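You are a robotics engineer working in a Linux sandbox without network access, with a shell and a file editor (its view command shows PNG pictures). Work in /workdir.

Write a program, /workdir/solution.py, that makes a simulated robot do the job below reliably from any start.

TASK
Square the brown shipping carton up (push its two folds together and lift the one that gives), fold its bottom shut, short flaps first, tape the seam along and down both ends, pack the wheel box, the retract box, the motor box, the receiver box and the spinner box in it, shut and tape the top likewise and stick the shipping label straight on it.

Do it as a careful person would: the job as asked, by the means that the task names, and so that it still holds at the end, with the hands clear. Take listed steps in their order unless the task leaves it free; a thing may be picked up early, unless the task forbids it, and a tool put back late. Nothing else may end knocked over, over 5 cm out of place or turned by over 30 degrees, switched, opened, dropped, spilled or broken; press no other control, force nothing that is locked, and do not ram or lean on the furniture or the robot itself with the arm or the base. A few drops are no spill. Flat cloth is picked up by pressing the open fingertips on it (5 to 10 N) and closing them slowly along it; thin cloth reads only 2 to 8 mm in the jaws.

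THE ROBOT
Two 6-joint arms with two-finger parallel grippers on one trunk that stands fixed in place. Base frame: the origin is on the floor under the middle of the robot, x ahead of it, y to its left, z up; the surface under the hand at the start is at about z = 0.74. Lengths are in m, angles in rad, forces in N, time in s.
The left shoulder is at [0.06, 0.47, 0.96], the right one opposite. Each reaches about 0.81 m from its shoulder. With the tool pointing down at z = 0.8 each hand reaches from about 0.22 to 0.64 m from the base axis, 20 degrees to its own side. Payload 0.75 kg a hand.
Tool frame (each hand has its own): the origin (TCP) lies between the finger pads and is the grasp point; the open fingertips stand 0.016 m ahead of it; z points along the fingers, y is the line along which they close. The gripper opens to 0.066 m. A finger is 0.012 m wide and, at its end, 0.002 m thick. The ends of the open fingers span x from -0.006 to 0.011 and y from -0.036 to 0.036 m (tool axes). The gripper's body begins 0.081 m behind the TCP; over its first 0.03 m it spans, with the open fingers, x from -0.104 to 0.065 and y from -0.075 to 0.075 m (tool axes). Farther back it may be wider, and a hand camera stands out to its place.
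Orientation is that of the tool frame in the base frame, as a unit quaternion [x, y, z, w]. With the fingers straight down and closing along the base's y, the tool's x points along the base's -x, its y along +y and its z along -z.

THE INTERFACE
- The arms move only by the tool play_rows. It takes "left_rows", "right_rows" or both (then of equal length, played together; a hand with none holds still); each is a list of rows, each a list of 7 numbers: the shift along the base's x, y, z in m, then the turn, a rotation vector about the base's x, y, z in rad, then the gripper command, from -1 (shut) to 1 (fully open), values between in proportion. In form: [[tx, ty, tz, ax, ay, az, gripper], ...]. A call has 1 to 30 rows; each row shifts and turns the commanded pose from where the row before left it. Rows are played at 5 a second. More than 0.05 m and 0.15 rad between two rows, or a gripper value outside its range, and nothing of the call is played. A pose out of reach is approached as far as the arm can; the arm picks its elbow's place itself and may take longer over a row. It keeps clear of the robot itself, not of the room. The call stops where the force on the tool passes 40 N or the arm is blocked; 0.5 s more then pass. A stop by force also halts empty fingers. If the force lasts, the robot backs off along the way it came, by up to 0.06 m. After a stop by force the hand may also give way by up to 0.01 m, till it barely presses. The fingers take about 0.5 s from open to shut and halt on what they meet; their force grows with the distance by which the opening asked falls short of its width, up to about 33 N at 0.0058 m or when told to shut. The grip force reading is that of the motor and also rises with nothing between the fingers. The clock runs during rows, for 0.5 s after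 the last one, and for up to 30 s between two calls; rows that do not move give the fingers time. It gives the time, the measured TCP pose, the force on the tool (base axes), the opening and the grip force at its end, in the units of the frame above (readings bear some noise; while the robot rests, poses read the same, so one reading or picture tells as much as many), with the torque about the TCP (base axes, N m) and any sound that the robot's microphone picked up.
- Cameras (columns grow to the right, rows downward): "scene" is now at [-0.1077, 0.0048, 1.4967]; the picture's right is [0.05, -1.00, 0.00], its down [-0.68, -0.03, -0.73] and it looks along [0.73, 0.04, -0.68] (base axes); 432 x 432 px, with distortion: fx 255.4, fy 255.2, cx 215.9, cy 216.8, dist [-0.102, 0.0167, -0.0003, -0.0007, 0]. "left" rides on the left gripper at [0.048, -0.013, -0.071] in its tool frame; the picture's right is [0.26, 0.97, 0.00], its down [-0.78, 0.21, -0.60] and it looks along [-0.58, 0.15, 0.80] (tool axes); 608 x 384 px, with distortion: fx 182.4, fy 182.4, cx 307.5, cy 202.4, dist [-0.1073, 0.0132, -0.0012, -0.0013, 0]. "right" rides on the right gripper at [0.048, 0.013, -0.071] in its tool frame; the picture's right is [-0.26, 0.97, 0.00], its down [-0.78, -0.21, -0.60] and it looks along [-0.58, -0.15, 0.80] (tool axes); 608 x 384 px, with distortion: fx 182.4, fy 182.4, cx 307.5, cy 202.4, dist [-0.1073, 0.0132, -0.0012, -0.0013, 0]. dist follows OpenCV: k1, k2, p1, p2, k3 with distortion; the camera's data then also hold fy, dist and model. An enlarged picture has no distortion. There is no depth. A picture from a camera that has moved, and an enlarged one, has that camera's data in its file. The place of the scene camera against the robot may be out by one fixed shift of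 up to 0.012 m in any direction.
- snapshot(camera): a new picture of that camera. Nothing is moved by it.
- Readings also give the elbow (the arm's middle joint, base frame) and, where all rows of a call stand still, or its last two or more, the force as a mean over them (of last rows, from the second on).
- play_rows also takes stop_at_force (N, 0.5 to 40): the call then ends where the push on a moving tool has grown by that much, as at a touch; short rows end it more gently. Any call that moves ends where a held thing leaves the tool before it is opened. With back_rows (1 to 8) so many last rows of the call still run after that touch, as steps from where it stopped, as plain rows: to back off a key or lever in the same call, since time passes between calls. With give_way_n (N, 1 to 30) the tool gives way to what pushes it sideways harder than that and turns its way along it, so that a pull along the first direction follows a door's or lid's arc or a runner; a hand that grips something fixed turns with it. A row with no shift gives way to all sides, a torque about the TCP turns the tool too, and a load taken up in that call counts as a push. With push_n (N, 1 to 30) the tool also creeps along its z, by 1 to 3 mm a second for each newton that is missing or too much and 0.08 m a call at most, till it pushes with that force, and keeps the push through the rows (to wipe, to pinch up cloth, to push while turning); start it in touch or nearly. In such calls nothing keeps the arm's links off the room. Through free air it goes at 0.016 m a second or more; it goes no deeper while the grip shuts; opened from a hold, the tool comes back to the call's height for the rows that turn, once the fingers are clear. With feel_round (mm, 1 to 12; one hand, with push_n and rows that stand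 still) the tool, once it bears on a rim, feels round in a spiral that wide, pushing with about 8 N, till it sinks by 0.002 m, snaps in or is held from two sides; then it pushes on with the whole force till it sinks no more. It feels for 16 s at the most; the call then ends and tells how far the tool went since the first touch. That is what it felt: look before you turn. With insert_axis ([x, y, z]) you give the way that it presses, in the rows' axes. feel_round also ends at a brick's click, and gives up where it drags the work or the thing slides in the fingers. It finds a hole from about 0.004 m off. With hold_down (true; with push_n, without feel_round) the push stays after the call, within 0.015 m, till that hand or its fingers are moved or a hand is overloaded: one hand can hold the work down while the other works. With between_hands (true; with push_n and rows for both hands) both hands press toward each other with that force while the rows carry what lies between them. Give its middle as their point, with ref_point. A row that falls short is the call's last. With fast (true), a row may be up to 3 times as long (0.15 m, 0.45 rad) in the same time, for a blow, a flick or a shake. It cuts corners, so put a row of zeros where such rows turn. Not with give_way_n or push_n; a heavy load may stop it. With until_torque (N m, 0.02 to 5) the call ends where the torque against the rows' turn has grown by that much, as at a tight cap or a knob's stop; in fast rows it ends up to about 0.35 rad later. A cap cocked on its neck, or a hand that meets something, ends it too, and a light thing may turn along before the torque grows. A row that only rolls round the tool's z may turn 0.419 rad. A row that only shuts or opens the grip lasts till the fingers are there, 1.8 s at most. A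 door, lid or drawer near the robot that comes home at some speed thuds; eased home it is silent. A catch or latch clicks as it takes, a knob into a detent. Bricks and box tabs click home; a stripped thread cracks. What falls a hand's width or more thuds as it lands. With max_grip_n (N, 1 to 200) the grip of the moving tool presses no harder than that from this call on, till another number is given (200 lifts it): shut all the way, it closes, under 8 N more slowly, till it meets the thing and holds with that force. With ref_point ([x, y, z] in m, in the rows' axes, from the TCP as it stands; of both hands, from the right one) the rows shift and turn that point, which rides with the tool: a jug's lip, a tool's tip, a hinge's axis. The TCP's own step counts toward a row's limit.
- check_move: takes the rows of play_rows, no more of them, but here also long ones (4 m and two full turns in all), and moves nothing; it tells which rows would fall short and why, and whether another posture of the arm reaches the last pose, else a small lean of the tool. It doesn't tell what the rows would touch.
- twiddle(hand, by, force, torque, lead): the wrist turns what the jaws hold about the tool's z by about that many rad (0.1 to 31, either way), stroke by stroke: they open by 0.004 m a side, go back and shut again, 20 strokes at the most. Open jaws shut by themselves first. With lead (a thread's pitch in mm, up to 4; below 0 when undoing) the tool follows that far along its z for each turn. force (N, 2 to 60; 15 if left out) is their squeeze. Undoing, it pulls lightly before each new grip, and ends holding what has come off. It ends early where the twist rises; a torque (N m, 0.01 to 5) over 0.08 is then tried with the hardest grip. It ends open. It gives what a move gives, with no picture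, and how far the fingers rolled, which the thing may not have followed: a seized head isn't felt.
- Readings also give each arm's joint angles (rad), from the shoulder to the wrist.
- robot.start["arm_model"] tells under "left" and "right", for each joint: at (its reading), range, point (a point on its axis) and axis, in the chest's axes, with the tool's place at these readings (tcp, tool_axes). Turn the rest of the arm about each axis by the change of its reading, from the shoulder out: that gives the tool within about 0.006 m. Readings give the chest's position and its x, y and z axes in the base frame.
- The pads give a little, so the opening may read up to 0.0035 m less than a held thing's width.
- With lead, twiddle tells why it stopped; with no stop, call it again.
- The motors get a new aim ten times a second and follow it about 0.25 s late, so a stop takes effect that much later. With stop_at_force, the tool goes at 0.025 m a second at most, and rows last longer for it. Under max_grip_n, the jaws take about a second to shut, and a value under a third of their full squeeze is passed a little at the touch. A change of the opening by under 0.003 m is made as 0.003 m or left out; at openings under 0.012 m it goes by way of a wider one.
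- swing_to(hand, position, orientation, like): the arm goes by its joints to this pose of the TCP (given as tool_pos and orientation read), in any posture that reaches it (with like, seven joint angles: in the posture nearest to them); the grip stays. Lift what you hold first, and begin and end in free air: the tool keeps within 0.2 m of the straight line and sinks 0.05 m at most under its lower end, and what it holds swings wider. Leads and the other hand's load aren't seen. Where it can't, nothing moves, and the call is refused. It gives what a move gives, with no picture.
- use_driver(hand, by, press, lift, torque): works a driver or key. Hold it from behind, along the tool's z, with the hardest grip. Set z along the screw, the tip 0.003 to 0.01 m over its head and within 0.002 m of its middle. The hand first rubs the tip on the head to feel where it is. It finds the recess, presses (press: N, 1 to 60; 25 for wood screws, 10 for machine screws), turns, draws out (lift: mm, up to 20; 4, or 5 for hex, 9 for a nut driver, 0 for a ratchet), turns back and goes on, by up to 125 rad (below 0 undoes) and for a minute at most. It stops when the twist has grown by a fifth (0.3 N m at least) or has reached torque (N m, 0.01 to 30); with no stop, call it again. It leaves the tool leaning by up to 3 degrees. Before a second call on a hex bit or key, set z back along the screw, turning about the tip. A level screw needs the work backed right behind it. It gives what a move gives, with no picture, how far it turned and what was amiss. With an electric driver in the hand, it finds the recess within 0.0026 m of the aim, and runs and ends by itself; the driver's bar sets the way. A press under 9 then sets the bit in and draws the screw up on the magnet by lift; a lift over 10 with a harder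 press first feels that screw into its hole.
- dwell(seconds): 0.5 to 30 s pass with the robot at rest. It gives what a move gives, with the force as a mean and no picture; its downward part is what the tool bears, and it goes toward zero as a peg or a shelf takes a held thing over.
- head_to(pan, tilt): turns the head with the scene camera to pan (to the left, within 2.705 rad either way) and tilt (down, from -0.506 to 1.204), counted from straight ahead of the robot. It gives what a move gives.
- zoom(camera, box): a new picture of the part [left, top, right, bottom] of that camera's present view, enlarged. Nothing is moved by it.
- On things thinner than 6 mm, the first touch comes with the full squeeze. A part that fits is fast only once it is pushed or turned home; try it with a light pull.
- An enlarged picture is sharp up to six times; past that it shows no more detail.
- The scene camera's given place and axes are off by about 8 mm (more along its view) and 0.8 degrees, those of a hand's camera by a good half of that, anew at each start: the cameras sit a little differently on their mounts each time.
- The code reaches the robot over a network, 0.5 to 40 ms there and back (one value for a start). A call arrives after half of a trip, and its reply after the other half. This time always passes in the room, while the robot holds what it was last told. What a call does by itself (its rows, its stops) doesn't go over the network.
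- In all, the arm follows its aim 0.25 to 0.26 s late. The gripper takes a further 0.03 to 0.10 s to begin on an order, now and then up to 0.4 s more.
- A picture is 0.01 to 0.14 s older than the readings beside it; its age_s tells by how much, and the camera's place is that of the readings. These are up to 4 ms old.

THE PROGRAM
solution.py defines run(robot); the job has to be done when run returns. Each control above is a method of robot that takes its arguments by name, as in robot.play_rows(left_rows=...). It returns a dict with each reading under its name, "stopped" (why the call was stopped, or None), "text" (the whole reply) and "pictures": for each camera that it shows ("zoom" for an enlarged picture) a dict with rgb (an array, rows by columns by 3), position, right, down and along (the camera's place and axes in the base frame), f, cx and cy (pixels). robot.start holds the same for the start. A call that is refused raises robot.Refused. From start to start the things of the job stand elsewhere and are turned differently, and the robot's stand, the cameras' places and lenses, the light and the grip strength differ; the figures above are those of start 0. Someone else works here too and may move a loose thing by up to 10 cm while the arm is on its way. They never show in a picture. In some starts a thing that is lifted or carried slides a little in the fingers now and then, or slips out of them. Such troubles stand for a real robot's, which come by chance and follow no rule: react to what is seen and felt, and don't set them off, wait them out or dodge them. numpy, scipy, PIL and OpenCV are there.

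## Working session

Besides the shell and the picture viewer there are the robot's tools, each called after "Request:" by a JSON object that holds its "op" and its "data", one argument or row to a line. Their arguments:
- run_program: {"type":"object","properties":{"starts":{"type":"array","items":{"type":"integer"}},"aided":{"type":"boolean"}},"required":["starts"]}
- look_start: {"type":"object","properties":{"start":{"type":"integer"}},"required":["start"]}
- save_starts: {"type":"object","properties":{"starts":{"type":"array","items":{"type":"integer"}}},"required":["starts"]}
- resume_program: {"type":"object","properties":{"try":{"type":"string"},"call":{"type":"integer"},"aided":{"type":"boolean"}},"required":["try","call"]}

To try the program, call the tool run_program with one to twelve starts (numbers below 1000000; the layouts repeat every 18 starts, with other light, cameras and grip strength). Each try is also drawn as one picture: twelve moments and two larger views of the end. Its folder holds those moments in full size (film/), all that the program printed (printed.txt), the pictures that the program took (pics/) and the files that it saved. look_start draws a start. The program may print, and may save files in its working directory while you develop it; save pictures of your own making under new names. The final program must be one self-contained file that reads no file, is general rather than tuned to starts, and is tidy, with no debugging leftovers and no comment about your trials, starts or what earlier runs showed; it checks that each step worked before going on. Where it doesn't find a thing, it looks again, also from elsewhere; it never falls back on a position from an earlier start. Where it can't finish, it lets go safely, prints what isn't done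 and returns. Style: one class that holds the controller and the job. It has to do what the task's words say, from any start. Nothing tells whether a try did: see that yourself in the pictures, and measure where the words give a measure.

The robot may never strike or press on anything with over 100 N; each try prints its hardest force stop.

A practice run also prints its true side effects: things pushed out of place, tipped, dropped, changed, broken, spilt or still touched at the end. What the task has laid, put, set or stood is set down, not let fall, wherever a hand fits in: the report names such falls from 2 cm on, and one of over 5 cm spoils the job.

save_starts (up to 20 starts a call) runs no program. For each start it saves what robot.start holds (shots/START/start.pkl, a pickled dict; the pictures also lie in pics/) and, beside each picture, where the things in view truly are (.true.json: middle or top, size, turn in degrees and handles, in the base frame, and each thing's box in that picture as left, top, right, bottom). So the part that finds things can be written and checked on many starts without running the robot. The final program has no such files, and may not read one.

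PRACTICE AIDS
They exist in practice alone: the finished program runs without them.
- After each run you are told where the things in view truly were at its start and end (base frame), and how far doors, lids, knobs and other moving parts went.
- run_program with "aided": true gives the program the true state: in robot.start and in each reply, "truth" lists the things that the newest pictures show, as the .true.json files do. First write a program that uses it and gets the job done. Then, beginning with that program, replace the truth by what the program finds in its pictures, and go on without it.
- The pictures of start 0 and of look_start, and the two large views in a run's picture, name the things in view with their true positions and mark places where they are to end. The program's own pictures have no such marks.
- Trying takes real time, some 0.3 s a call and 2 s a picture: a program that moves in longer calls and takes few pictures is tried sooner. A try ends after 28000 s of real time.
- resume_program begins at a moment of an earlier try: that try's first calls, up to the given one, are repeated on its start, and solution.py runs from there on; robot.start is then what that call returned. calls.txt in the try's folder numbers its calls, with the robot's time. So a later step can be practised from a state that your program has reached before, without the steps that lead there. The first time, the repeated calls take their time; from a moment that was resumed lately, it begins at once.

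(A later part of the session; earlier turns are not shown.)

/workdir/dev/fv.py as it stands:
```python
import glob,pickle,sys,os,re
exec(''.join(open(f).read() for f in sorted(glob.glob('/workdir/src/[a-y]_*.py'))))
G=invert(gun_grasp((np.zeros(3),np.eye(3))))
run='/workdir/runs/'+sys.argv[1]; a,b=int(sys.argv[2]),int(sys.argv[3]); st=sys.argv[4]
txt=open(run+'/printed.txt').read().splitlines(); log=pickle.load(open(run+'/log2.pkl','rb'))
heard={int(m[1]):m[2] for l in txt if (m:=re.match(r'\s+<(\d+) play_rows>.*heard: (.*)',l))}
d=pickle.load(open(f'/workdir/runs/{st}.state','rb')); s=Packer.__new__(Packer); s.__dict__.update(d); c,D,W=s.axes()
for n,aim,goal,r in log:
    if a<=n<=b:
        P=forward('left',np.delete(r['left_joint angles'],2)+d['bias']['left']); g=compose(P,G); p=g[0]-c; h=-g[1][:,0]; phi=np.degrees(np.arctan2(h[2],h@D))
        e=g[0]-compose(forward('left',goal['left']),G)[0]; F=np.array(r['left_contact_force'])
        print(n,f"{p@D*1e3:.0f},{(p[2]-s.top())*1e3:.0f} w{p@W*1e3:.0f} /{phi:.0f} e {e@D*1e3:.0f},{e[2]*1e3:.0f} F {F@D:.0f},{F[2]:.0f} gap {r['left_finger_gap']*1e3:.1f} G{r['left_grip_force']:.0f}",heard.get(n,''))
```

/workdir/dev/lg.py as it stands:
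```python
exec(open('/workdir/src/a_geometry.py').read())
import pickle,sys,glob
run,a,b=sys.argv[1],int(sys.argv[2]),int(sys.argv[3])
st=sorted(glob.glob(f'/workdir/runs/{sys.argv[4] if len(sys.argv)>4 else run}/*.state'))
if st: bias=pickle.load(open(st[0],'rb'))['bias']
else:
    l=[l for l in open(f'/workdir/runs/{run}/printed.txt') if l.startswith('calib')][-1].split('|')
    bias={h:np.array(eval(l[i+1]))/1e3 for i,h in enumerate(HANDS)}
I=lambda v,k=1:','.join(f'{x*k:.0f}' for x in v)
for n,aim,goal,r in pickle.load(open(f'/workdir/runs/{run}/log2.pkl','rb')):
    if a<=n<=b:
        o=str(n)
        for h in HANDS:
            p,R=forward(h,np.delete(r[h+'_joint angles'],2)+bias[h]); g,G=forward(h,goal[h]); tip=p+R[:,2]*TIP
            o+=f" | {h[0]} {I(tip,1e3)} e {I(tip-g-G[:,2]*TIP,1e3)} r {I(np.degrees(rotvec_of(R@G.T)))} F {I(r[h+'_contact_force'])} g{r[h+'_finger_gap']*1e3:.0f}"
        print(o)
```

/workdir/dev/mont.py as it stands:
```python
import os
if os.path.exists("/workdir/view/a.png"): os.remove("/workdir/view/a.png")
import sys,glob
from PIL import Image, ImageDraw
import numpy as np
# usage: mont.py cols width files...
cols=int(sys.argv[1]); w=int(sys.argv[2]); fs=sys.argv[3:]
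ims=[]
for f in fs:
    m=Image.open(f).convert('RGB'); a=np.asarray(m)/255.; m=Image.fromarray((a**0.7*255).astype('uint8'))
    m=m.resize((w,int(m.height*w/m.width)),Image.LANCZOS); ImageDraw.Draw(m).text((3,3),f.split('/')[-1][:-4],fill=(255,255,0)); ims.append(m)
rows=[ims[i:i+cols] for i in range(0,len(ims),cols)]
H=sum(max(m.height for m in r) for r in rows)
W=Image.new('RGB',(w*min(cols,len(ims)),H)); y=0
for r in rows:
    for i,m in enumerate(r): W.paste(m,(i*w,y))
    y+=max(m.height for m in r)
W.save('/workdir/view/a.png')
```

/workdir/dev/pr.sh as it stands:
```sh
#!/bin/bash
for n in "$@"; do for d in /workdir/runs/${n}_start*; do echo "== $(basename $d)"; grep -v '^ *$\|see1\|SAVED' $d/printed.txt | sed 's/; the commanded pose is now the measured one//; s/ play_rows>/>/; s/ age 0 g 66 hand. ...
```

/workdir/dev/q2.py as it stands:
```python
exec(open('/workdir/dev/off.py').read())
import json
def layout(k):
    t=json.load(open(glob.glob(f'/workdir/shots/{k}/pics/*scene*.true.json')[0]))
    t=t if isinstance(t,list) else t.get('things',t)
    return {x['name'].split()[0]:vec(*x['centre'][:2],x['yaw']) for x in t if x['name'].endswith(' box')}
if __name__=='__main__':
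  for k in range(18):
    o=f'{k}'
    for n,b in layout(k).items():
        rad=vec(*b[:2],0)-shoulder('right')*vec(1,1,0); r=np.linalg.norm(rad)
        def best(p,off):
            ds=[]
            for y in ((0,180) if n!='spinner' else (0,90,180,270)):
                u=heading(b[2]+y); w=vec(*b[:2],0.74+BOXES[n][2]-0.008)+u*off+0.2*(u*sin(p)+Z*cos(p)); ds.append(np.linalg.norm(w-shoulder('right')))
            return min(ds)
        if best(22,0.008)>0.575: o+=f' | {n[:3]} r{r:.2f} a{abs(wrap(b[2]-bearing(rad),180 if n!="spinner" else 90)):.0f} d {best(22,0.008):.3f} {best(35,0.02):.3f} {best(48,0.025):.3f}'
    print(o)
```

```bash
cd /workdir && ls runs/125_start89/pics/*.png | sed -n '/\/2[5-9][0-9]_/p' | head -8; python3 dev/mont.py 3 520 $(ls runs/125_start89/pics/*.png | awk -F/ '{n=substr($NF,1,3)+0; if(n>=257 && n<=275) print}' | head -6); python3 dev/lg.py 125_start89 248 285 | cut -c1-170
```

```text
runs/125_start89/pics/299_scene.png
248 | l 598,237,999 e -4,-3,-7 r -1,2,-1 F 21,3,-5 g23 | r 409,-1,930 e 0,-2,1 r 0,0,-0 F 0,-3,11 g0
249 | l 587,225,1013 e -6,-6,-8 r -1,2,-2 F 20,2,-5 g23 | r 409,-1,930 e 0,-2,1 r 0,0,-0 F 1,-1,11 g0
250 | l 575,215,1026 e -5,-6,-9 r -1,3,-2 F 20,2,-4 g23 | r 409,-1,930 e 0,-2,1 r 0,0,-0 F -1,-2,12 g0
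251 | l 602,239,1038 e -2,-1,-4 r -1,1,-0 F -14,2,-6 g23 | r 409,-1,930 e 0,-2,1 r 0,0,-0 F -1,-2,11 g0
252 | l 565,198,1136 e 7,-3,-10 r -0,1,-0 F 2,-1,-9 g22 | r 409,-1,930 e 0,-2,1 r 0,0,-0 F -0,-2,11 g0
253 | l 385,272,1155 e 1,-4,3 r -0,0,-1 F 6,-2,-0 g22 | r 409,-1,930 e 0,-2,1 r 0,0,-0 F -1,-2,11 g0
254 | l 385,273,1154 e 1,-3,2 r -0,0,-1 F 7,-3,-0 g22 | r 407,-0,959 e -2,-2,-10 r -3,1,0 F -0,0,-4 g0
255 | l 384,273,1153 e 0,-3,1 r -0,1,-1 F 6,-2,-0 g22 | r 331,-380,1046 e 1,0,2 r 1,1,0 F 7,2,2 g66
256 | l 296,312,1067 e 1,-1,5 r 1,2,-1 F -4,3,-6 g22 | r 330,-380,1046 e -0,-0,2 r 1,1,0 F 5,3,1 g66
257 | l 382,311,966 e -29,-1,201 r 1,47,-0 F 2,-2,1 g0 | r 330,-380,1046 e -0,-0,2 r 1,1,0 F 2,0,2 g66
258 | l 382,311,966 e -0,0,-0 r 0,0,0 F 2,-1,0 g0 | r 330,-380,1046 e -0,-0,2 r 1,1,0 F 3,1,2 g66
259 | l 383,310,1045 e 2,-0,1 r 0,-0,0 F -0,0,-4 g0 | r 330,-380,1046 e -0,-0,2 r 1,1,0 F 3,1,2 g66
260 | l 383,310,1046 e 2,-0,2 r 0,-0,0 F -0,0,-4 g0 | r 330,-380,1046 e 0,0,2 r 1,1,0 F -0,-1,1 g66
261 | l 382,310,1124 e 1,-1,-0 r -0,-0,0 F -7,3,-6 g0 | r 330,-380,1046 e 0,0,2 r 1,1,0 F -2,-0,0 g66
262 | l 332,380,1046 e 2,-0,2 r 1,0,-0 F 6,-2,3 g66 | r 330,-380,1046 e 0,0,2 r 1,1,0 F -1,-0,1 g66
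266 | l 330,379,1041 e -0,-1,-3 r 0,1,0 F 5,-2,1 g66 | r 331,-380,1046 e 1,0,2 r 1,1,0 F -1,-0,1 g66
269 | l 177,371,853 e -1,-1,0 r 0,0,0 F 4,-2,1 g56 | r 331,-380,1046 e 1,0,2 r 1,1,0 F -0,-1,0 g66
271 | l 328,379,1036 e -2,-1,-8 r 1,1,-0 F -6,2,-4 g66 | r 331,-380,1046 e 1,0,2 r 1,1,0 F -2,0,0 g66
274 | l 176,373,853 e -1,-1,-0 r -0,-0,0 F 3,-2,3 g56 | r 331,-380,1046 e 1,0,2 r 1,1,0 F -1,-0,0 g66
276 | l 328,381,1036 e -2,1,-8 r 1,1,-0 F -5,3,-4 g66 | r 331,-380,1046 e 1,0,2 r 1,1,0 F -1,-1,-0 g66
279 | l 176,372,853 e -2,1,0 r 0,-0,0 F 3,-2,2 g56 | r 331,-380,1046 e 1,0,2 r 1,1,0 F -0,0,1 g66
281 | l 328,380,1036 e -2,0,-8 r 1,1,-0 F -6,2,-5 g66 | r 331,-380,1046 e 1,0,2 r 1,1,0 F -0,-1,-1 g66
284 | l 177,372,852 e -1,0,-1 r -0,-0,0 F 5,-3,-1 g56 | r 331,-379,1046 e 1,1,2 r 1,1,0 F -1,-0,-1 g66Traceback (most recent call last):
    fh = fp.fileno()
         ^^^^^^^^^
AttributeError: '_idat' object has no attribute 'fileno'

During handling of the above exception, another exception occurred:

Traceback (most recent call last):
  File "/workdir/dev/mont.py", line 18, in <module>
    W.save('/workdir/view/a.png')
    ~~~~~~^^^^^^^^^^^^^^^^^^^^^^^
ValueError: cannot write empty image
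```

View /workdir/view/a.png

```text
The path /workdir/view/a.png does not exist. Please provide a valid path.
```

```bash
cd /workdir && ls runs/125_start89/ runs/125_start89/pics runs/125_start89/film | tr '\n' ' ' | cut -c1-1800; sed -n 255,275p runs/125_start89/calls.txt | cut -c1-120
```

```text
runs/125_start89/: 01calibrate.state 02slide.state 03pop.state 04stand.state 05twist.state 06start.state 07fold.state 08carry.state 09crease.state 10hold.state calls.txt film film.png fit001.jpg fit002.jpg fit003.jpg fit004.jpg fit005.jpg fit006.jpg fit007.jpg fit008.jpg fit009.jpg fit010.jpg fit011.jpg fit012.jpg fit013.jpg fit014.jpg fit015.jpg fit016.jpg fit017.jpg fit018.jpg fit019.jpg fit020.jpg fit021.jpg fit022.jpg fit023.jpg fit024.jpg fit025.jpg fit026.jpg fit027.jpg fit028.jpg fit029.jpg fit030.jpg fit031.jpg fit032.jpg fit033.jpg fit034.jpg fit035.jpg fit036.jpg fit037.jpg fit038.jpg fit039.jpg fit040.jpg fit041.jpg fit042.jpg fit043.jpg fit044.jpg fit045.jpg fit046.jpg fit047.jpg fit048.jpg fit049.jpg fit050.jpg fit051.jpg fit052.jpg fit053.jpg fit054.jpg fit055.jpg fit056.jpg fit057.jpg fit058.jpg fit059.jpg fit060.jpg fit061.jpg fit062.jpg fit063.jpg fit064.jpg fit065.jpg fit066.jpg fit067.jpg fit068.jpg fit069.jpg fit070.jpg fit071.jpg fit072.jpg fit073.jpg fit074.jpg fit075.jpg fit076.jpg fit077.jpg fit078.jpg fit079.jpg fit080.jpg fit081.jpg fit082.jpg fit083.jpg fit084.jpg fit085.jpg fit086.jpg fit087.jpg fit088.jpg fit089.jpg log2.pkl pics printed.txt solution.py  runs/125_start89/film: 00_0s.png 01_32s.png 02_66s.png 03_120s.png 04_178s.png 05_235s.png 06_331s.png 07_370s.png 08_403s.png 09_425s.png 10_444s.png 11_461s.png  runs/125_start89/pics: 000_left.json 000_left.png 000_right.json 000_right.png 000_scene.json 000_scene.png 003_scene.json 003_scene.png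 004_zoom.json 004_zoom.png 005_left.json 005_left.png 006_right.json 006_right.png 008_left.json 008_left.png 009_right.json 009_right.png 011_left.json 011_left.png 012_right.json 012_right.png 015_left.json 015_left.png 016_right.json 016_right.png 018_left.json 018_left.png 019_right.json 019_
255 321.7 s play_rows
256 326.3 s play_rows
257 328.8 s play_rows
258 329.9 s play_rows
259 331.0 s play_rows
260 331.8 s play_rows
261 332.7 s play_rows
262 335.8 s play_rows
263 336.6 s swing_to
264 336.6 s snapshot
265 336.6 s zoom
266 337.5 s play_rows
267 337.5 s snapshot
268 337.6 s zoom
269 341.1 s play_rows
270 341.1 s zoom
271 344.5 s play_rows
272 344.5 s snapshot
273 344.5 s zoom
274 348.2 s play_rows
275 348.2 s zoom
```

```bash
cd /workdir && ls -la --time-style=full-iso runs/125_start89/fit0[2-5]*.jpg | awk '{print $NF}' | tail -1; grep -n 'def fit\b\|def fit(' -A14 dev/p1.py | head -40; python3 dev/mont.py 4 400 runs/125_start89/film/06_331s.png runs/125_start89/film/07_370s.png $(for i in 34 35 36 37 38 39; do echo runs/125_start89/fit0$i.jpg; done)
```

```text
runs/125_start89/fit059.jpg
```

View /workdir/view/a.png

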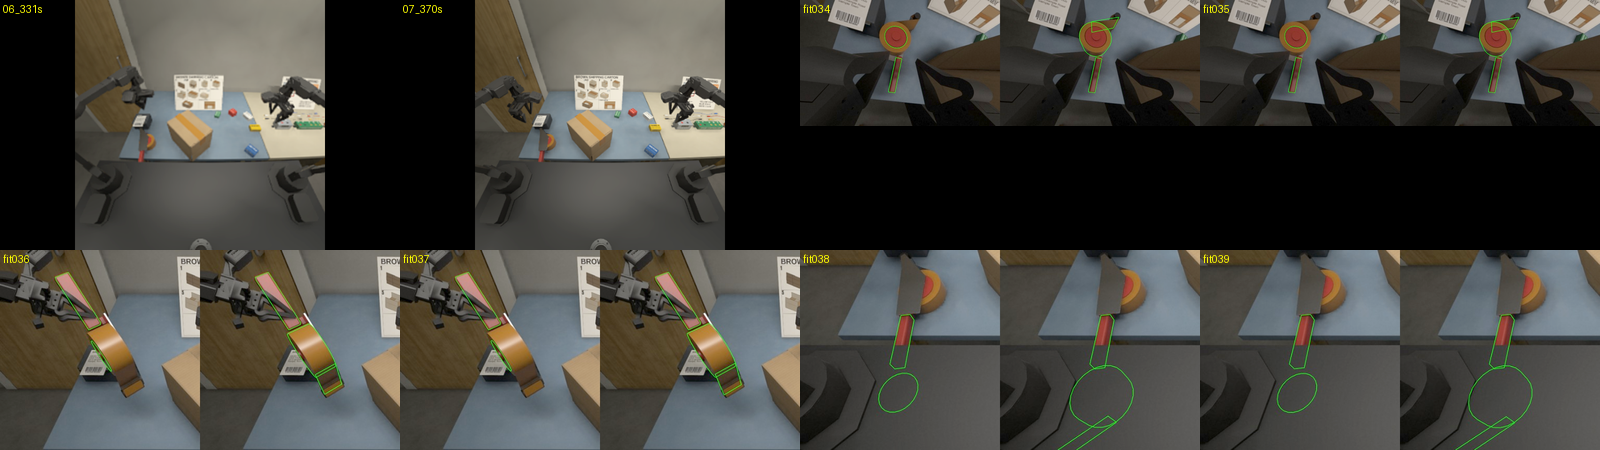

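```bash
cd /workdir && grep -v '^ *$' runs/125_start95/printed.txt | sed -n '/SAVED 09crease/,/SAVED 1.tape/p' | sed 's/; the commanded pose is now the measured one//' | awk '/heard: rip(, rip)*$/{printf "r";next}{print}' | cut -c1-150; echo ....; grep -v '^ *$' runs/125_start95/printed.txt | sed -n '/SAVED 2.fold/,$p' | awk '/heard: rip(, rip)*$/{printf "r";next}{print}' | cut -c1-150; echo ==87;  grep -v '^ *$' runs/125_start87/printed.txt | sed -n '/SAVED 19fold/,$p' | awk '/heard: rip(, rip)*$/{printf "r";next}{print}' | cut -c1-150; python3 dev/mont.py 4 400 runs/125_start87/stick*.jpg runs/125_start95/stick*.jpg runs/125_start92/stick*.jpg runs/125_start90/stick*.jpg || ls runs/125_start87 | grep -v 'fit\|state'
```

```text
....
SAVED 20fold 697 t 789
   [699] f194 see1 q0.96 375,55,42,88 u 56,90,48,90: ktf=46 fbf=90 ftf=53 lbf=90 ltf=89 lw=92 rtf=92 in 376,52,748 yaw 42
   [706] f195 see1 q0.99 376,54,43,89 u 90,90,91,90: ktf=89 fbf=90 ftf=90 lbf=90 ltf=90 lw=92 rtf=92 in 376,52,748 yaw 42
SAVED 21hold 706 t 801
rrrrrrrrrr  <753 play_rows> heard: snap, rip
r  <766 play_rows> heard: snap
   [781] f204 see3 q0.75 377,53,43,89 u 103,91,89,96: ktf=90 ftf=90 lbf=90 ltf=90 lw=92 in 376,53,748 yaw 42
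SAVED 22tape 781 t 912
   [783] f205 see1 q0.94 377,55,43,89 u 103,91,89,96: ktf=90 fbf=90 ftf=90 lbf=90 ltf=90 lw=92 rtf=92 in 376,53,748 yaw 42
   [791] f206 see1 q0.92 382,64,44,89 u 89,90,89,90: kbf=90 ktf=90 fbf=90 ftf=90 lbf=90 ltf=90 lw=92 rtf=92 in 376,53,748 yaw 42
SAVED 23hold 791 t 924
rrrrrrrr  <851 play_rows> heard: snap
   [868] f215 see3 q0.81 382,64,45,89 u 95,90,87,95: kbf=90 ktf=90 ftf=90 lbf=90 ltf=90 lw=92
SAVED 24tape 868 t 1035
   tape far ################# ok [False, True]
   tape near ################# ok [False, True]
   [891] f218 see1 q0.99 382,65,45,89 u 96,90,87,95: kbf=90 ktf=90 fbf=90 ftf=90 lbf=90 ltf=90 lw=92 rbf=90 rtf=92 true 384,66,792 yaw 42
   [906] f220 see3 q0.86 381,62,45,89 u 96,90,87,95: kbf=90 ktf=90 ftf=90 lbf=90 ltf=90 lw=92
   [921] f221 see3 q0.83 381,62,45,90 u 96,90,86,95: kbf=90 ktf=90 ftf=90 lbf=90 ltf=90 lw=92
[923] end label s,w,z -3,44,-4 yaw 0 tilt 0 ft [0.845, 0.845] age 0 e -0,2,-2 F 6,-2,2
SAVED 25stick 924 t 1107
ALL DONE
==87
SAVED 19fold 652 t 740
   [654] f179 see1 q0.96 355,58,39,89 u 55,91,48,90: kbf=90 ktf=46 ftf=53 lbf=90 ltf=89 lw=92 rtf=92 in 353,59,748 yaw 40
   [662] f180 see1 q0.99 355,57,39,89 u 90,90,90,90: kbf=90 ktf=89 fbf=90 ftf=90 lbf=90 ltf=90 lw=92 rtf=92 in 353,58,748 yaw 40
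SAVED 20hold 662 t 753
rrrrrrrrrr  <715 play_rows> heard: snap, rip
  <719 play_rows> heard: snap
   [736] f189 see3 q0.84 356,57,40,89 u 93,89,86,91: ktf=87 ftf=87 lbf=90 ltf=90 lw=92 in 353,59,748 yaw 40
SAVED 21tape 736 t 861
   tape far .################ ok [True]
   tape near ########....##### ok [True]
   [757] f192 see1 q0.96 355,57,40,89 u 93,89,86,91: kbf=90 ktf=87 ftf=87 lbf=90 ltf=90 lw=92 rbf=90 rtf=92 true 356,61,792 yaw 40
   [768] f194 see3 q0.87 356,56,40,89 u 93,89,86,91: ktf=87 ftf=87 lbf=90 ltf=90 lw=92 in 353,59,748 yaw 40
   [783] f195 see3 q0.87 356,56,40,89 u 93,89,86,91: ktf=87 ftf=87 lbf=90 ltf=90 lw=92 in 353,59,748 yaw 40
[785] end label s,w,z -37,47,-2 yaw 2 tilt 3 ft [0.845, 0.849] age 0 e 2,-3,3 F 6,-2,1
SAVED 22stick 786 t 930
ALL DONE
calls.txt
film
film.png
log2.pkl
pics
printed.txt
solution.py
stick_label22.pkl
stick_label22.png
tape260.jpg
tape261.jpg
tape739.jpg
tape740.jpgTraceback (most recent call last):
  File "/workdir/dev/mont.py", line 10, in <module>
    m=Image.open(f).convert('RGB'); a=np.asarray(m)/255.; m=Image.fromarray((a**0.7*255).astype('uint8'))
      ~~~~~~~~~~^^^
    fp = builtins.open(filename, "rb")
FileNotFoundError: [Errno 2] No such file or directory: 'runs/125_start87/stick*.jpg'
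```

View /workdir/view/a.png

```text
The path /workdir/view/a.png does not exist. Please provide a valid path.
```

```bash
cd /workdir && python3 dev/mont.py 5 320 runs/125_start{84,85,86,87,88,90,91,92,93,95}/stick_label*.png; grep 'tape far\|tape near' runs/125_start*/printed.txt | cut -c15-80 | paste - - - - | sed 's/\/printed.txt: *tape//g' | cut -c1-220;  grep -v '^ *$' runs/125_start95/printed.txt | sed -n '/SAVED 0.crease/,/SAVED 1.tape/p' | sed 's/; the commanded pose is now the measured one//' | awk '/heard: rip(, rip)*$/{printf "r";next}{print}' | cut -c1-150
```

```text
84 far ###########...... ok [True]	84 near ############..... ok [True]	84 far ################# ok [True]	84 near ################# ok [True]
85 far ############.#.#. ok [True]	85 near #############.... ok [True]	85 far ################# ok [True]	85 near ################# ok [True]
86 far ############.#.#. ok [True]	86 near ############..... ok [True]	86 far ################# ok [True]	86 near ################# ok [True]
87 far ############..... ok [True]	87 near #########........ ok [True]	87 far .################ ok [True]	87 near ########....##### ok [True]
88 far ############..... ok [True]	88 near #############.... ok [True]	88 far ################# ok [True]	88 near ################# ok [True]
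90 far ############.#.#. ok [True]	90 near #############.... ok [True]	90 far ################# ok [True]	90 near ################# ok [True]
91 far ############..... ok [True]	91 near ##############... ok [True]	91 far ################# ok [True]	91 near ################# ok [True]
92 far ##############.## ok [True]	92 near ############..... ok [True]	92 far .################ ok [True]	92 near ################# ok [True]
93 far ############....# ok [True]	93 near #############.... ok [True]	93 far ################# ok [True]	93 near ################# ok [True]
95 far ###########...... ok [True]	95 near ############..... ok [True]	95 far ################# ok [False, True]	95 near ################# ok [False, True]
SAVED 08crease 174 t 211
   [176] f28 see1 q0.98 376,59,41,88 u 49,90,48,90: kbf=47 fbf=46 lbf=92 lw=88 rbf=91 true 375,58,876 yaw 41
   [183] f29 see1 q0.66 369,79,43,88 u 91,90,89,90: kbf=90 ktf=-3 fbf=48 lbf=92 lw=92 rbf=91 true 364,77,876 yaw 44
SAVED 09hold 183 t 223
  <200 play_rows> stopped in row 4 (left hand): the held thing left the tool
Trouble: a move was cut short (stopped in row 4 (left hand): the held thing left the tool).
   [215] f46 see3 q0.74 360,84,46,89 u 56,91,49,90: kbf=53 fbf=48 lbf=92 lw=89 rbf=91
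   [217] f47 see1 q0.90 361,84,46,89 u 56,91,49,90: kbf=53 fbf=48 lbf=92 lw=89 rbf=91 true 360,84,876 yaw 44
  <222 play_rows> stopped in row 3 (left hand): the held thing left the tool
   [229] f48 see3 q0.86 370,59,42,90 u 55,91,51,90: kbf=53 fbf=48 lbf=92 lw=91 in 368,56,921 yaw 42
   [231] f49 see1 q0.98 370,59,42,91 u 55,91,51,90: kbf=53 fbf=48 lbf=92 lw=91 rbf=91 true 370,57,876 yaw 42
   [238] f50 see1 q1.00 382,63,49,92 u 93,91,91,90: kbf=90 fbf=89 lbf=92 lw=92 rbf=91 true 380,63,876 yaw 48
SAVED 10hold 238 t 289
rrrrrrrrrr  <301 play_rows> heard: snap
   [315] f59 see3 q0.84 382,67,49,92 u 92,88,90,90: kbf=90 fbf=90 lbf=91 lw=92 in 379,64,921 yaw 49
SAVED 11tape 315 t 405
```

View /workdir/view/a.png

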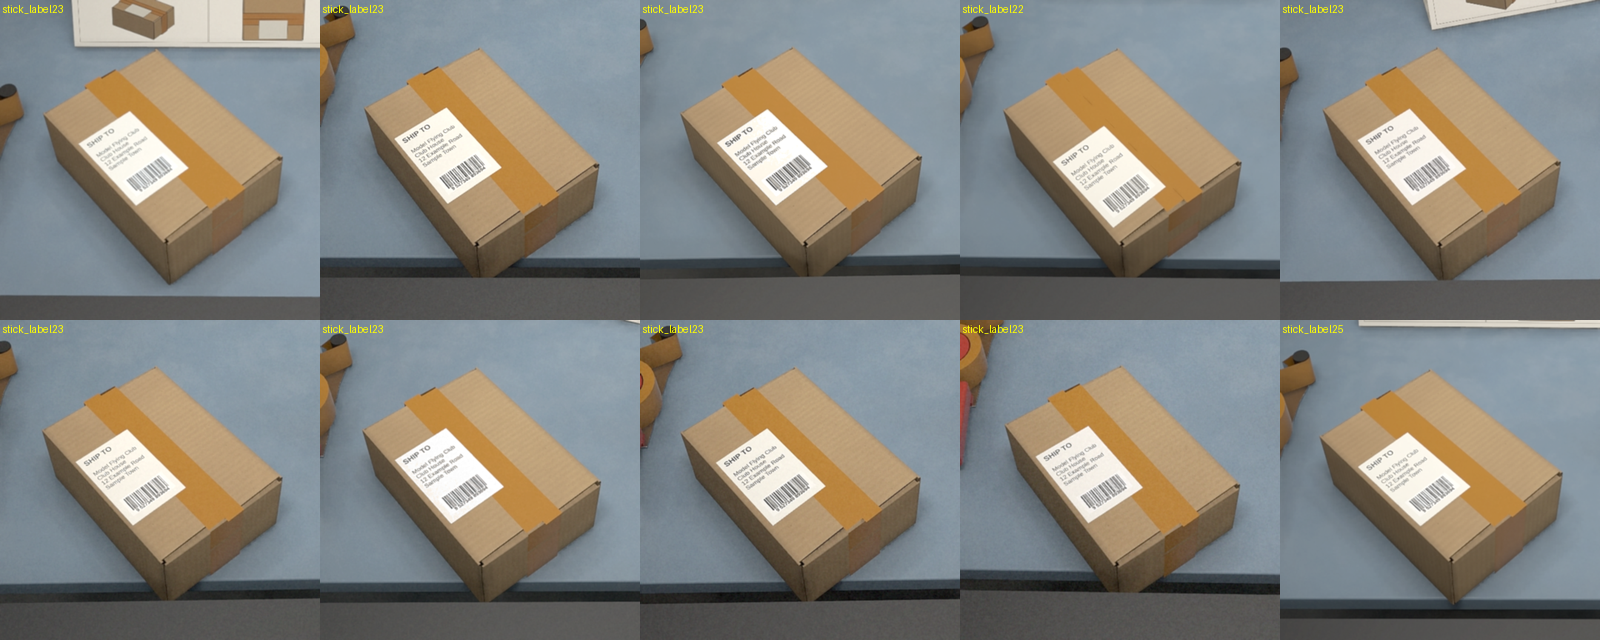

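```bash
cd /workdir && python3 dev/fv.py 125_start87 684 722 125_start87/20hold | cut -c1-110; echo; python3 dev/fv.py 125_start95 742 768 125_start95/21hold | cut -c1-110; grep 'stowed' runs/125_start87/printed.txt | cut -c1-120
```

```text
684 -150,-25 w29 /111 e 1,3 F 5,-4 gap 21.8 G32 
685 -152,-27 w29 /112 e -1,1 F -4,-2 gap 21.8 G32 
686 -133,-30 w30 /113 e 5,-2 F -13,-2 gap 21.8 G32 rip
687 -128,-28 w32 /113 e 4,0 F -14,-2 gap 22.0 G33 
688 -122,-11 w31 /112 e 5,-3 F -13,-4 gap 22.4 G32 rip
689 -120,4 w31 /110 e 6,-4 F -7,-9 gap 22.4 G32 
690 -90,22 w26 /110 e 36,0 F -2,-8 gap 21.8 G32 
691 -98,33 w25 /108 e 28,-0 F -1,-8 gap 21.8 G32 
692 -97,39 w26 /104 e 5,-1 F -7,-3 gap 21.8 G32 
693 -106,32 w28 /103 e -4,-5 F -8,-2 gap 21.8 G32 
694 -103,36 w32 /103 e -1,-1 F -7,-3 gap 21.8 G32 
695 -105,17 w39 /102 e -3,-5 F -1,0 gap 21.8 G32 
696 -104,17 w38 /102 e -2,-5 F -1,-0 gap 21.8 G32 rip
697 -104,18 w38 /102 e -1,-5 F 1,-0 gap 21.8 G32 
698 -104,18 w37 /102 e -2,-5 F 1,-1 gap 21.8 G32 
699 -104,18 w37 /102 e -2,-5 F 1,-1 gap 21.8 G32 
700 -104,18 w37 /102 e -2,-5 F -1,-0 gap 21.8 G32 
701 -104,18 w37 /102 e -2,-5 F 0,-0 gap 21.8 G32 
702 -104,17 w38 /102 e -1,-5 F 1,-1 gap 21.8 G33 
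703 -80,15 w30 /101 e 4,-2 F -6,6 gap 21.8 G32 rip
704 -36,15 w31 /91 e 6,1 F -3,7 gap 21.8 G32 rip
705 32,15 w30 /75 e -4,1 F -3,4 gap 21.8 G32 rip, rip
706 106,8 w29 /50 e 1,-3 F -5,2 gap 22.0 G32 rip, rip
707 120,7 w26 /41 e -0,0 F -8,2 gap 22.0 G32 rip
708 146,-8 w30 /39 e 13,-14 F -5,-4 gap 21.6 G32 
709 151,-2 w31 /32 e -0,-7 F -10,-4 gap 21.8 G32 
710 147,-19 w30 /23 e -5,-1 F -10,-2 gap 21.8 G32 
711 138,-18 w30 /19 e -10,1 F -7,-2 gap 21.8 G32 rip
712 136,-27 w32 /19 e -2,-6 F 18,-8 gap 22.0 G32 
713 134,-30 w30 /18 e -2,2 F -2,-0 gap 22.2 G33 
714 135,-35 w30 /18 e 0,2 F 8,-3 gap 22.2 G32 rip
715 134,-46 w30 /18 e -1,-0 F -3,-1 gap 22.2 G32 snap, rip
716 128,-47 w32 /23 e -5,-3 F 17,-8 gap 22.9 G32 
717 126,-46 w33 /29 e -8,-4 F 17,-7 gap 23.1 G32 
718 124,-46 w35 /35 e -9,-4 F 16,-7 gap 23.1 G32 
719 122,-44 w35 /41 e -10,-3 F 15,-7 gap 23.1 G32 snap
720 174,-39 w31 /44 e -6,-0 F -9,-4 gap 22.4 G32 
721 173,33 w27 /64 e -4,-7 F 3,-8 gap 22.4 G32 
722 124,43 w198 /75 e -2,3 F 3,-2 gap 22.2 G32 

742 -23,8 w34 /95 e 11,0 F -4,9 gap 22.7 G23 rip
743 43,11 w28 /77 e -0,6 F -1,16 gap 21.9 G23 rip, rip
744 108,-3 w36 /51 e -2,-8 F -5,4 gap 23.2 G23 rip
745 117,-7 w31 /42 e -8,-1 F -7,6 gap 23.5 G24 rip
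746 131,-9 w33 /37 e -6,-0 F -7,5 gap 23.5 G23 
747 139,-10 w33 /38 e -4,-2 F -8,6 gap 23.5 G24 
748 165,-37 w41 /42 e 16,-28 F 2,-3 gap 22.1 G22 
749 158,-17 w38 /35 e 3,-16 F -10,-3 gap 22.1 G23 
750 150,-35 w39 /26 e -4,-10 F -10,-1 gap 22.1 G23 
751 135,-32 w40 /21 e -15,-6 F -8,-2 gap 22.4 G23 rip
752 132,-40 w40 /22 e -3,-12 F 15,-8 gap 22.7 G23 
753 130,-49 w39 /21 e -1,-11 F -3,-1 gap 23.2 G23 snap, rip
754 131,-50 w37 /21 e 1,-5 F 8,-3 gap 23.2 G23 
755 130,-62 w38 /21 e -0,-10 F -3,-1 gap 23.2 G23 rip
756 128,-74 w42 /26 e -2,-13 F 16,-9 gap 23.2 G23 
757 126,-72 w43 /32 e -4,-13 F 15,-8 gap 23.5 G23 
758 121,-65 w43 /37 e -10,-7 F 15,-7 gap 24.3 G23 
759 123,-58 w42 /42 e -8,-2 F 15,-5 gap 24.0 G23 
760 125,-54 w41 /48 e -6,1 F 16,-2 gap 24.0 G23 
761 129,-51 w40 /55 e -2,2 F 17,1 gap 24.0 G23 
762 130,-47 w37 /61 e -0,5 F 17,3 gap 24.0 G23 
763 129,-41 w34 /68 e -1,9 F 16,6 gap 24.3 G23 
764 127,-38 w29 /74 e -3,11 F 14,8 gap 25.4 G23 
765 183,-55 w40 /47 e -2,-11 F -8,-4 gap 24.3 G24 
766 182,21 w36 /67 e -2,-15 F 2,-9 gap 24.0 G24 snap
767 132,34 w205 /78 e -0,-4 F 4,-3 gap 23.5 G23 
768 132,33 w207 /78 e -1,-5 F 4,-2 gap 23.5 G23 
[366] stowed wheel 414,114,763 yaw -138.0 tilt 1 | s,w 73,5 age 0 g 66 hand 330,-380,1062 e -0,0,2 T 0,0,0,0,0,0
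[437] stowed retract 418,115,794 yaw -138.0 tilt 1 | s,w 77,3 age 0 g 66 hand 332,-379,1063 e 2,1,3 T 0,0,0,0,0,0
[473] stowed motor 355,60,766 yaw 42.0 tilt 3 | s,w -7,3 age 0 g 66 hand 331,-378,1064 e 1,2,4 T 0,0,0,0,0,0
[541] stowed receiver 418,111,822 yaw 42.0 tilt 1 | s,w 74,-0 age 0 g 66 hand 330,-381,1064 e -0,-1,4 T 0,0,0,0,0,0
[582] stowed spinner 366,68,807 yaw 131.0 tilt 3 | s,w 7,2 age 0 g 66 hand 332,-378,1065 e 2,2,5 T 0,0,0,0,0,0
```

```bash
cd /workdir && ls -d runs/*_start* | sed 's/_start.*//' | uniq -c | awk '$1>=6{printf "%s(%s) ",$2,$1}'; echo; for d in runs/*_start*; do f=$d/printed.txt; [ -f $f ] || continue; awk -v d=$(basename $d) '/^SAVED/{s=$2} /Trouble: a move was cut short.*left the tool|gun is not in the hand|box has slipped|slipped|thud/{print d, s, $0}' $f; done | sed 's/; the commanded pose.*//; s/Trouble: a move was cut short//' | cut -c1-130 | tail -42
```

```text
runs/084(6) runs/089(12) runs/091(12) runs/094(6) runs/100(12) runs/108(12) runs/117(12) runs/125(12) 
071_start12 03pop   <79 play_rows> heard: thud
074_start3 09hold     raise RuntimeError('the tape gun is not in the hand')
074_start3 09hold RuntimeError: the tape gun is not in the hand
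084_start18 11tape   <258 play_rows> heard: thud
088_start18    <261 play_rows> heard: thud
089_start30 10hold     raise RuntimeError('the tape gun is not in the hand')
089_start30 10hold RuntimeError: the tape gun is not in the hand
094_start38 16stow   <589 play_rows> heard: thud / stopped in row 4 (right hand): the held thing left the tool
094_start38 16stow  (stopped in row 4 (right hand): the held thing left the tool
094_start38 16stow  (stopped in row 3 (right hand): the held thing left the tool
094_start42 02slide   <67 play_rows> heard: thud, thud
108_start63 21hold  (stopped in row 4 (left hand): the held thing left the tool
117_start76 16stow  (stopped in row 5 (right hand): the held thing left the tool
125_start89 10hold  (stopped in row 8 (left hand): the held thing left the tool
125_start95 09hold  (stopped in row 4 (left hand): the held thing left the tool
```

```bash
cd /workdir && cat dev/at.sh dev/mk.sh dev/ed.py; grep -n 'def \|^class ' dev/p1.py | cut -c1-110; cat src/a_geometry.py | sed -n 1,173p
```

```text
#!/bin/bash
# usage: at.sh "RUN:call:code" ...  resume at any logged call (state = latest saved before it; aim, goal from the log)
cd /workdir; python3 - "$@" <<'P'
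import sys,pickle
T={}
for a in sys.argv[1:]:
    run,n,x=a.split(':',2); n=int(n)
    st=[l.split()[1] for l in open(f'/workdir/runs/{run}/printed.txt') if l.startswith('SAVED ') and int(l.split()[2])<=n][-1]
    T[int(run.split('start')[1].split('_')[0])]=(run,st,n,x); print(run,st,n)
open('/workdir/dev/m8.py','w').write(open('/workdir/dev/p1.py').read()+open('/workdir/dev/full.py').read()+f'''
def main(robot,S):
    T={T!r}
    run,st,n,x=list(T.values())[0] if DRY else T[int(os.getcwd().split('start')[-1].split('_')[0])]
    s=Dev(robot,run+'/'+st,n); S.append(s)
    _,s.aim,s.goal,r=[e for e in pickle.load(open(f'/workdir/runs/{{run}}/log2.pkl','rb')) if e[0]<=n][-1]
    if DRY: robot.r.update(r); robot.aim=dict(s.aim); s.now=dict(robot.r)
    s.jaws={{h:-1 if r[h+'_grip_force']>5 or r[h+'_finger_gap']<0.003 else r[h+'_finger_gap']/0.033-1 for h in HANDS}}
    exec(x,dict(globals(),s=s))
''')
P
cat src/[a-y]_*.py dev/dv.py dev/g.py dev/m8.py > solution.py; python3 dev/dry.py | grep -v 'left q'
#!/bin/bash
# usage: mk.sh main.py [state]   builds the dev solution and dry-runs it
cd /workdir; cat src/[a-y]_*.py dev/dv.py dev/g.py "$1" > solution.py; python3 dev/dry.py $2
def sub(f,a,b,n=1):
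    p='/workdir/src/'+f+'.py'; s=open(p).read()
    assert s.count(a)>=1,(f,a[:60]); assert n==0 or s.count(a)==n,(f,s.count(a),a[:60])
    open(p,'w').write(s.replace(a,b))
def cut(f,a,b,new):
    p='/workdir/src/'+f+'.py'; s=open(p).read(); i=s.index(a); j=s.index(b,i+1) if b else len(s)
    open(p,'w').write(s[:i]+new+s[j:])
1:def boxline(s,name,tag='',snap=True):
8:def fb(s,name,view,g,sp,*a):
17:def labline(s,tag=''):
22:def fe(s,name,held):
30:def dr(s,name,place,shift):
"""Set up a flat shipping carton, tape its bottom, pack five boxes in it, tape its top and label it.

Things are found by laying models of their outlines on the pictures. The joints are soft, so moves are planned
in joint angles, with leads for friction and load, after the joints' errors have been measured with the cameras.
A pose is a pair of position and rotation matrix in the base frame. Angles are in degrees, but those of joints in rad.
"""
import itertools
import re

import cv2
import numpy as np
from scipy.ndimage import gaussian_filter, map_coordinates, maximum_filter
from scipy.optimize import least_squares
from scipy.spatial.transform import Rotation

HANDS = ('left', 'right')
CAMERAS = ('scene',) + HANDS
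SIDE = {'left': 1, 'right': -1}
X, Y, Z = np.eye(3)
TABLE = 0.74

# Arm: joint limits, stiffness (N m/rad) and the lag that friction causes (rad).
LOW = np.array([-3.054, -1.815, 0.035, -3.054, -1.833, -3.054])
HIGH = np.array([3.054, 1.222, 3.107, 3.054, 2.199, 3.054])
STIFFNESS = np.array([50.0, 250.0, 240.0, 70.0, 40.0, 10.0])
FRICTION = np.array([0.002, 0.012, 0.006, 0.004, 0.005, 0.004])
MAX_TRIM = np.array([0.16, 0.07, 0.05, 0.08, 0.12, 0.25])
TIP = 0.016


def vec(*values):
    return np.array(values, float)


def unit(v):
    return v / np.linalg.norm(v)


def sin(degrees):
    return np.sin(np.radians(degrees))


def cos(degrees):
    return np.cos(np.radians(degrees))


def heading(degrees):
    return vec(cos(degrees), sin(degrees), 0)


def bearing(v):
    return np.degrees(np.arctan2(v[1], v[0]))


def wrap(degrees, period=360):
    return (degrees + period / 2) % period - period / 2


def spin(rotvec):
    return cv2.Rodrigues(np.asarray(rotvec, float))[0]


def turn(axis, degrees):
    return spin(axis * np.radians(degrees))


def rotvec_of(R):
    return Rotation.from_matrix(R).as_rotvec()


def frame(z, x=None, y=None):
    """Tool axes with the fingers along z, and x or y as near to the given way as can be."""
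    z = unit(z)
    x = np.cross(y, z) if x is None else x
    x = unit(x - z * (x @ z))
    return np.column_stack([x, np.cross(z, x), z])


def leaning(lean, x=None, y=None):
    """Tool axes with the fingers down, the wrist leaning the way of `lean` by its length in degrees."""
    angle = np.linalg.norm(lean)
    return frame(-Z * cos(angle) - lean * sin(angle) / max(angle, 1e-9), x, y)


def tip_at(point, R, x=0.0, y=0.0):
    """The pose that puts this place of the fingertips on the point."""
    return point - R @ vec(x, y, TIP), R


def shoulder(hand):
    return vec(0.06, 0.47 * SIDE[hand], 0.96)


def stretch(hand, pose):
    """The wrist's distance from the shoulder."""
    return np.linalg.norm(placed(pose, -Z * 0.2) - shoulder(hand))


def within_reach(hand, pose, most=0.595):
    """The pose, drawn level towards the shoulder as far as need be."""
    out = placed(pose, -Z * 0.2) - shoulder(hand)
    share = np.sqrt(most**2 - out[2] ** 2) / np.linalg.norm(out[:2])
    return shifted(pose, out * vec(1, 1, 0) * min(share - 1, 0))


def forward(hand, q):
    s = -SIDE[hand]
    R = spin(Z * s * q[0]) @ spin(Y * q[1])
    p = shoulder(hand) + R @ vec(0.0596, 0, 0.3)
    R = R @ spin(Y * q[2])
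    p = p + R[:, 2] * 0.3
    R = R @ spin(Z * s * q[3]) @ spin(Y * q[4]) @ spin(Z * s * q[5])
    return p + R[:, 2] * 0.2, R


def arm_angles(hand, pose):
    """The three joint angles that bring the wrist to its place for a pose, or towards it."""
    upper, kink = np.hypot(0.0596, 0.3), np.arctan2(0.0596, 0.3)
    w = placed(pose, -Z * 0.2) - shoulder(hand)
    d = np.clip(np.linalg.norm(w), 0.05, upper + 0.2995)
    return vec(-SIDE[hand] * np.arctan2(w[1], w[0]),
               np.arctan2(np.hypot(w[0], w[1]), w[2]) - np.arccos((upper**2 + d * d - 0.09) / (2 * upper * d)) - kink,
               np.pi - np.arccos((upper**2 + 0.09 - d * d) / (0.6 * upper)) + kink)


def inverse(hand, pose):
    """Joint angles for a pose, with the wrist bent down; None if out of reach."""
    s, q = -SIDE[hand], arm_angles(hand, pose)
    M = (spin(Z * s * q[0]) @ spin(Y * (q[1] + q[2]))).T @ pose[1]
    q = np.r_[q, s * np.arctan2(M[1, 2], M[0, 2]), np.arccos(np.clip(M[2, 2], -1, 1)), s * np.arctan2(M[2, 1], -M[2, 0])]
    return q if stretch(hand, pose) < 0.6053 and np.all(q > LOW + 0.02) and np.all(q < HIGH - 0.02) else None


def offset(a, b):
    """Shift and turn from pose a to pose b."""
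    return np.r_[b[0] - a[0], rotvec_of(b[1] @ a[1].T)]


def jacobian(hand, q):
    here = forward(hand, q)
    return np.column_stack([offset(here, forward(hand, q + d)) for d in np.eye(6) * 1e-4]) * 1e4


def between(a, b, t):
    d = offset(a, b) * t
    return a[0] + d[:3], spin(d[3:]) @ a[1]


def steps(a, b, shift, angle):
    d = offset(a, b)
    return max(1, int(np.ceil(max(np.linalg.norm(d[:3]) / shift, np.linalg.norm(d[3:]) / angle))))


def shifted(pose, shift):
    return pose[0] + shift, pose[1]


def compose(a, b):
    return a[0] + a[1] @ b[0], a[1] @ b[1]


def invert(pose):
    return -pose[1].T @ pose[0], pose[1].T


def nudged(pose, change):
    """The pose shifted and turned in its own axes."""
    return compose(pose, (change[:3], spin(change[3:6])))


def in_step(stages):
    """Turn a list of the hands' poses into a list of poses for each hand."""
    return {h: [stage[h] for stage in stages] for h in stages[0]}
```

```bash
cd /workdir && python3 - <<'E'
from PIL import Image
a=Image.open('runs/125_start89/fit038.jpg'); print(a.size)
import glob
print([f.split('/')[-1] for f in sorted(glob.glob('runs/125_start89/pics/*.png'))][-30:])
E
```

```text
(768, 384)
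['344_zoom.png', '346_zoom.png', '351_scene.png', '352_zoom.png', '354_scene.png', '355_zoom.png', '357_zoom.png', '359_scene.png', '360_zoom.png', '362_zoom.png', '364_scene.png', '365_zoom.png', '367_zoom.png', '369_scene.png', '370_zoom.png', '372_zoom.png', '377_scene.png', '378_zoom.png', '380_scene.png', '381_zoom.png', '383_zoom.png', '385_scene.png', '386_zoom.png', '388_zoom.png', '390_scene.png', '391_zoom.png', '393_zoom.png', '395_scene.png', '396_zoom.png', '398_zoom.png']
```

```bash
cd /workdir && python3 dev/mont.py 3 540 runs/125_start89/pics/378_zoom.png runs/125_start89/pics/381_zoom.png runs/125_start89/pics/383_zoom.png; cat dev/g.py | head -60; grep -n 'def ' dev/dv.py | cut -c1-100
```

```text
def truegun(s,snap=True):
    """Gun frame from the truth."""
    if snap: s.look('scene')
    t=s.T.get('red tape gun'); G=compose(s.pose('left'),s.gun)
    if DRY or not t or t['n']<s.n-1: return G
    def res(v):
        R=spin(v)@G[1]; hx=np.hypot(*R[:2,0])
        return np.r_[(R@vec(-0.094,-0.017,0)-vec(*t['handles'][0])+t['centre'])/0.0004,(np.degrees(np.arccos(R[2,2]))-t['tilt'])/0.3,wrap(bearing(R[:,0])-t['yaw'])/0.3*min(1,hx*2)]
    R=spin(least_squares(res,np.zeros(3)).x)@G[1]; return vec(*t['centre'])+R@vec(0.1415,-0.0505,0),R
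def gunline(s,tag='',snap=False):
    G=truegun(s,snap); c,d,W=s.axes(); p=G[0]-c; h=-G[1][:,0]; e=G[0]-compose(s.pose('left'),s.gun)[0]
    print(f"[{s.n}] {tag} | s {p@d*1e3:.0f} w {p@W*1e3:.0f} z {(p[2]-s.top())*1e3:.0f} phi {np.degrees(np.arctan2(h[2],h@d)):.0f} tau {-np.degrees(np.arcsin(G[1][2,2])):.1f} yaw {np.degrees(np.arcsin(G[1][:,2]@d)):.1f} err {I([e@d,e@W,e[2]],1e3)} g {s.gap('left')*1e3:.0f}")
if DRY:
    Dev.find_gun=Dev.fit_gun=lambda s,*c:(vec(0.595,0.28,0.769),np.eye(3)); _g=Dev.gap; Dev.gap=lambda s,h:0.022 if s.jaws[h]<-0.9 else _g(s,h)
def runno(): return 0 if DRY else int(os.getcwd().split('/')[-1][:3])
if DRY: FRICTION=FRICTION*0
def farpeek(s,name):
    c,d,W=s.axes(); s.travel(left=(c+d*0.22+W*0.02+Z*(s.top()+0.03),leaning(W*15,x=d))); s.peek(c+d*0.124+Z*(s.top()-0.03),0.2,name,'left'); s.park('left')
6:def variant(): return int(os.getcwd().split('start')[-1].split('_')[0].split('/')[0])//18
7:def I(v,k=1): return ','.join(f'{x*k:.0f}' for x in v)
8:def _drawn(view,drawing):
13:def fit(draw,x,guess,spread,views,likes,reaches):
21:    def __init__(s,robot,state=None,n=0):
27:    def call(s,name,**k):
37:    def save(s,name):
40:    def show(s,tag='',hands=HANDS):
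45:    def peek(s,P,size,name,cam='scene'):
49:    def true_carton(s):
54:    def flaps(s,tag='',snap=False,only='flap'):
60:    def survey(s,cameras=CAMERAS,**k):
63:    def balance(s,v): return v if DRY else Packer.balance(s,v)
64:    def adjust(s,v):
66:    def roll(s,*marks,**k):
71:    def thing(s,name,tag=''):
73:def run(robot):
```

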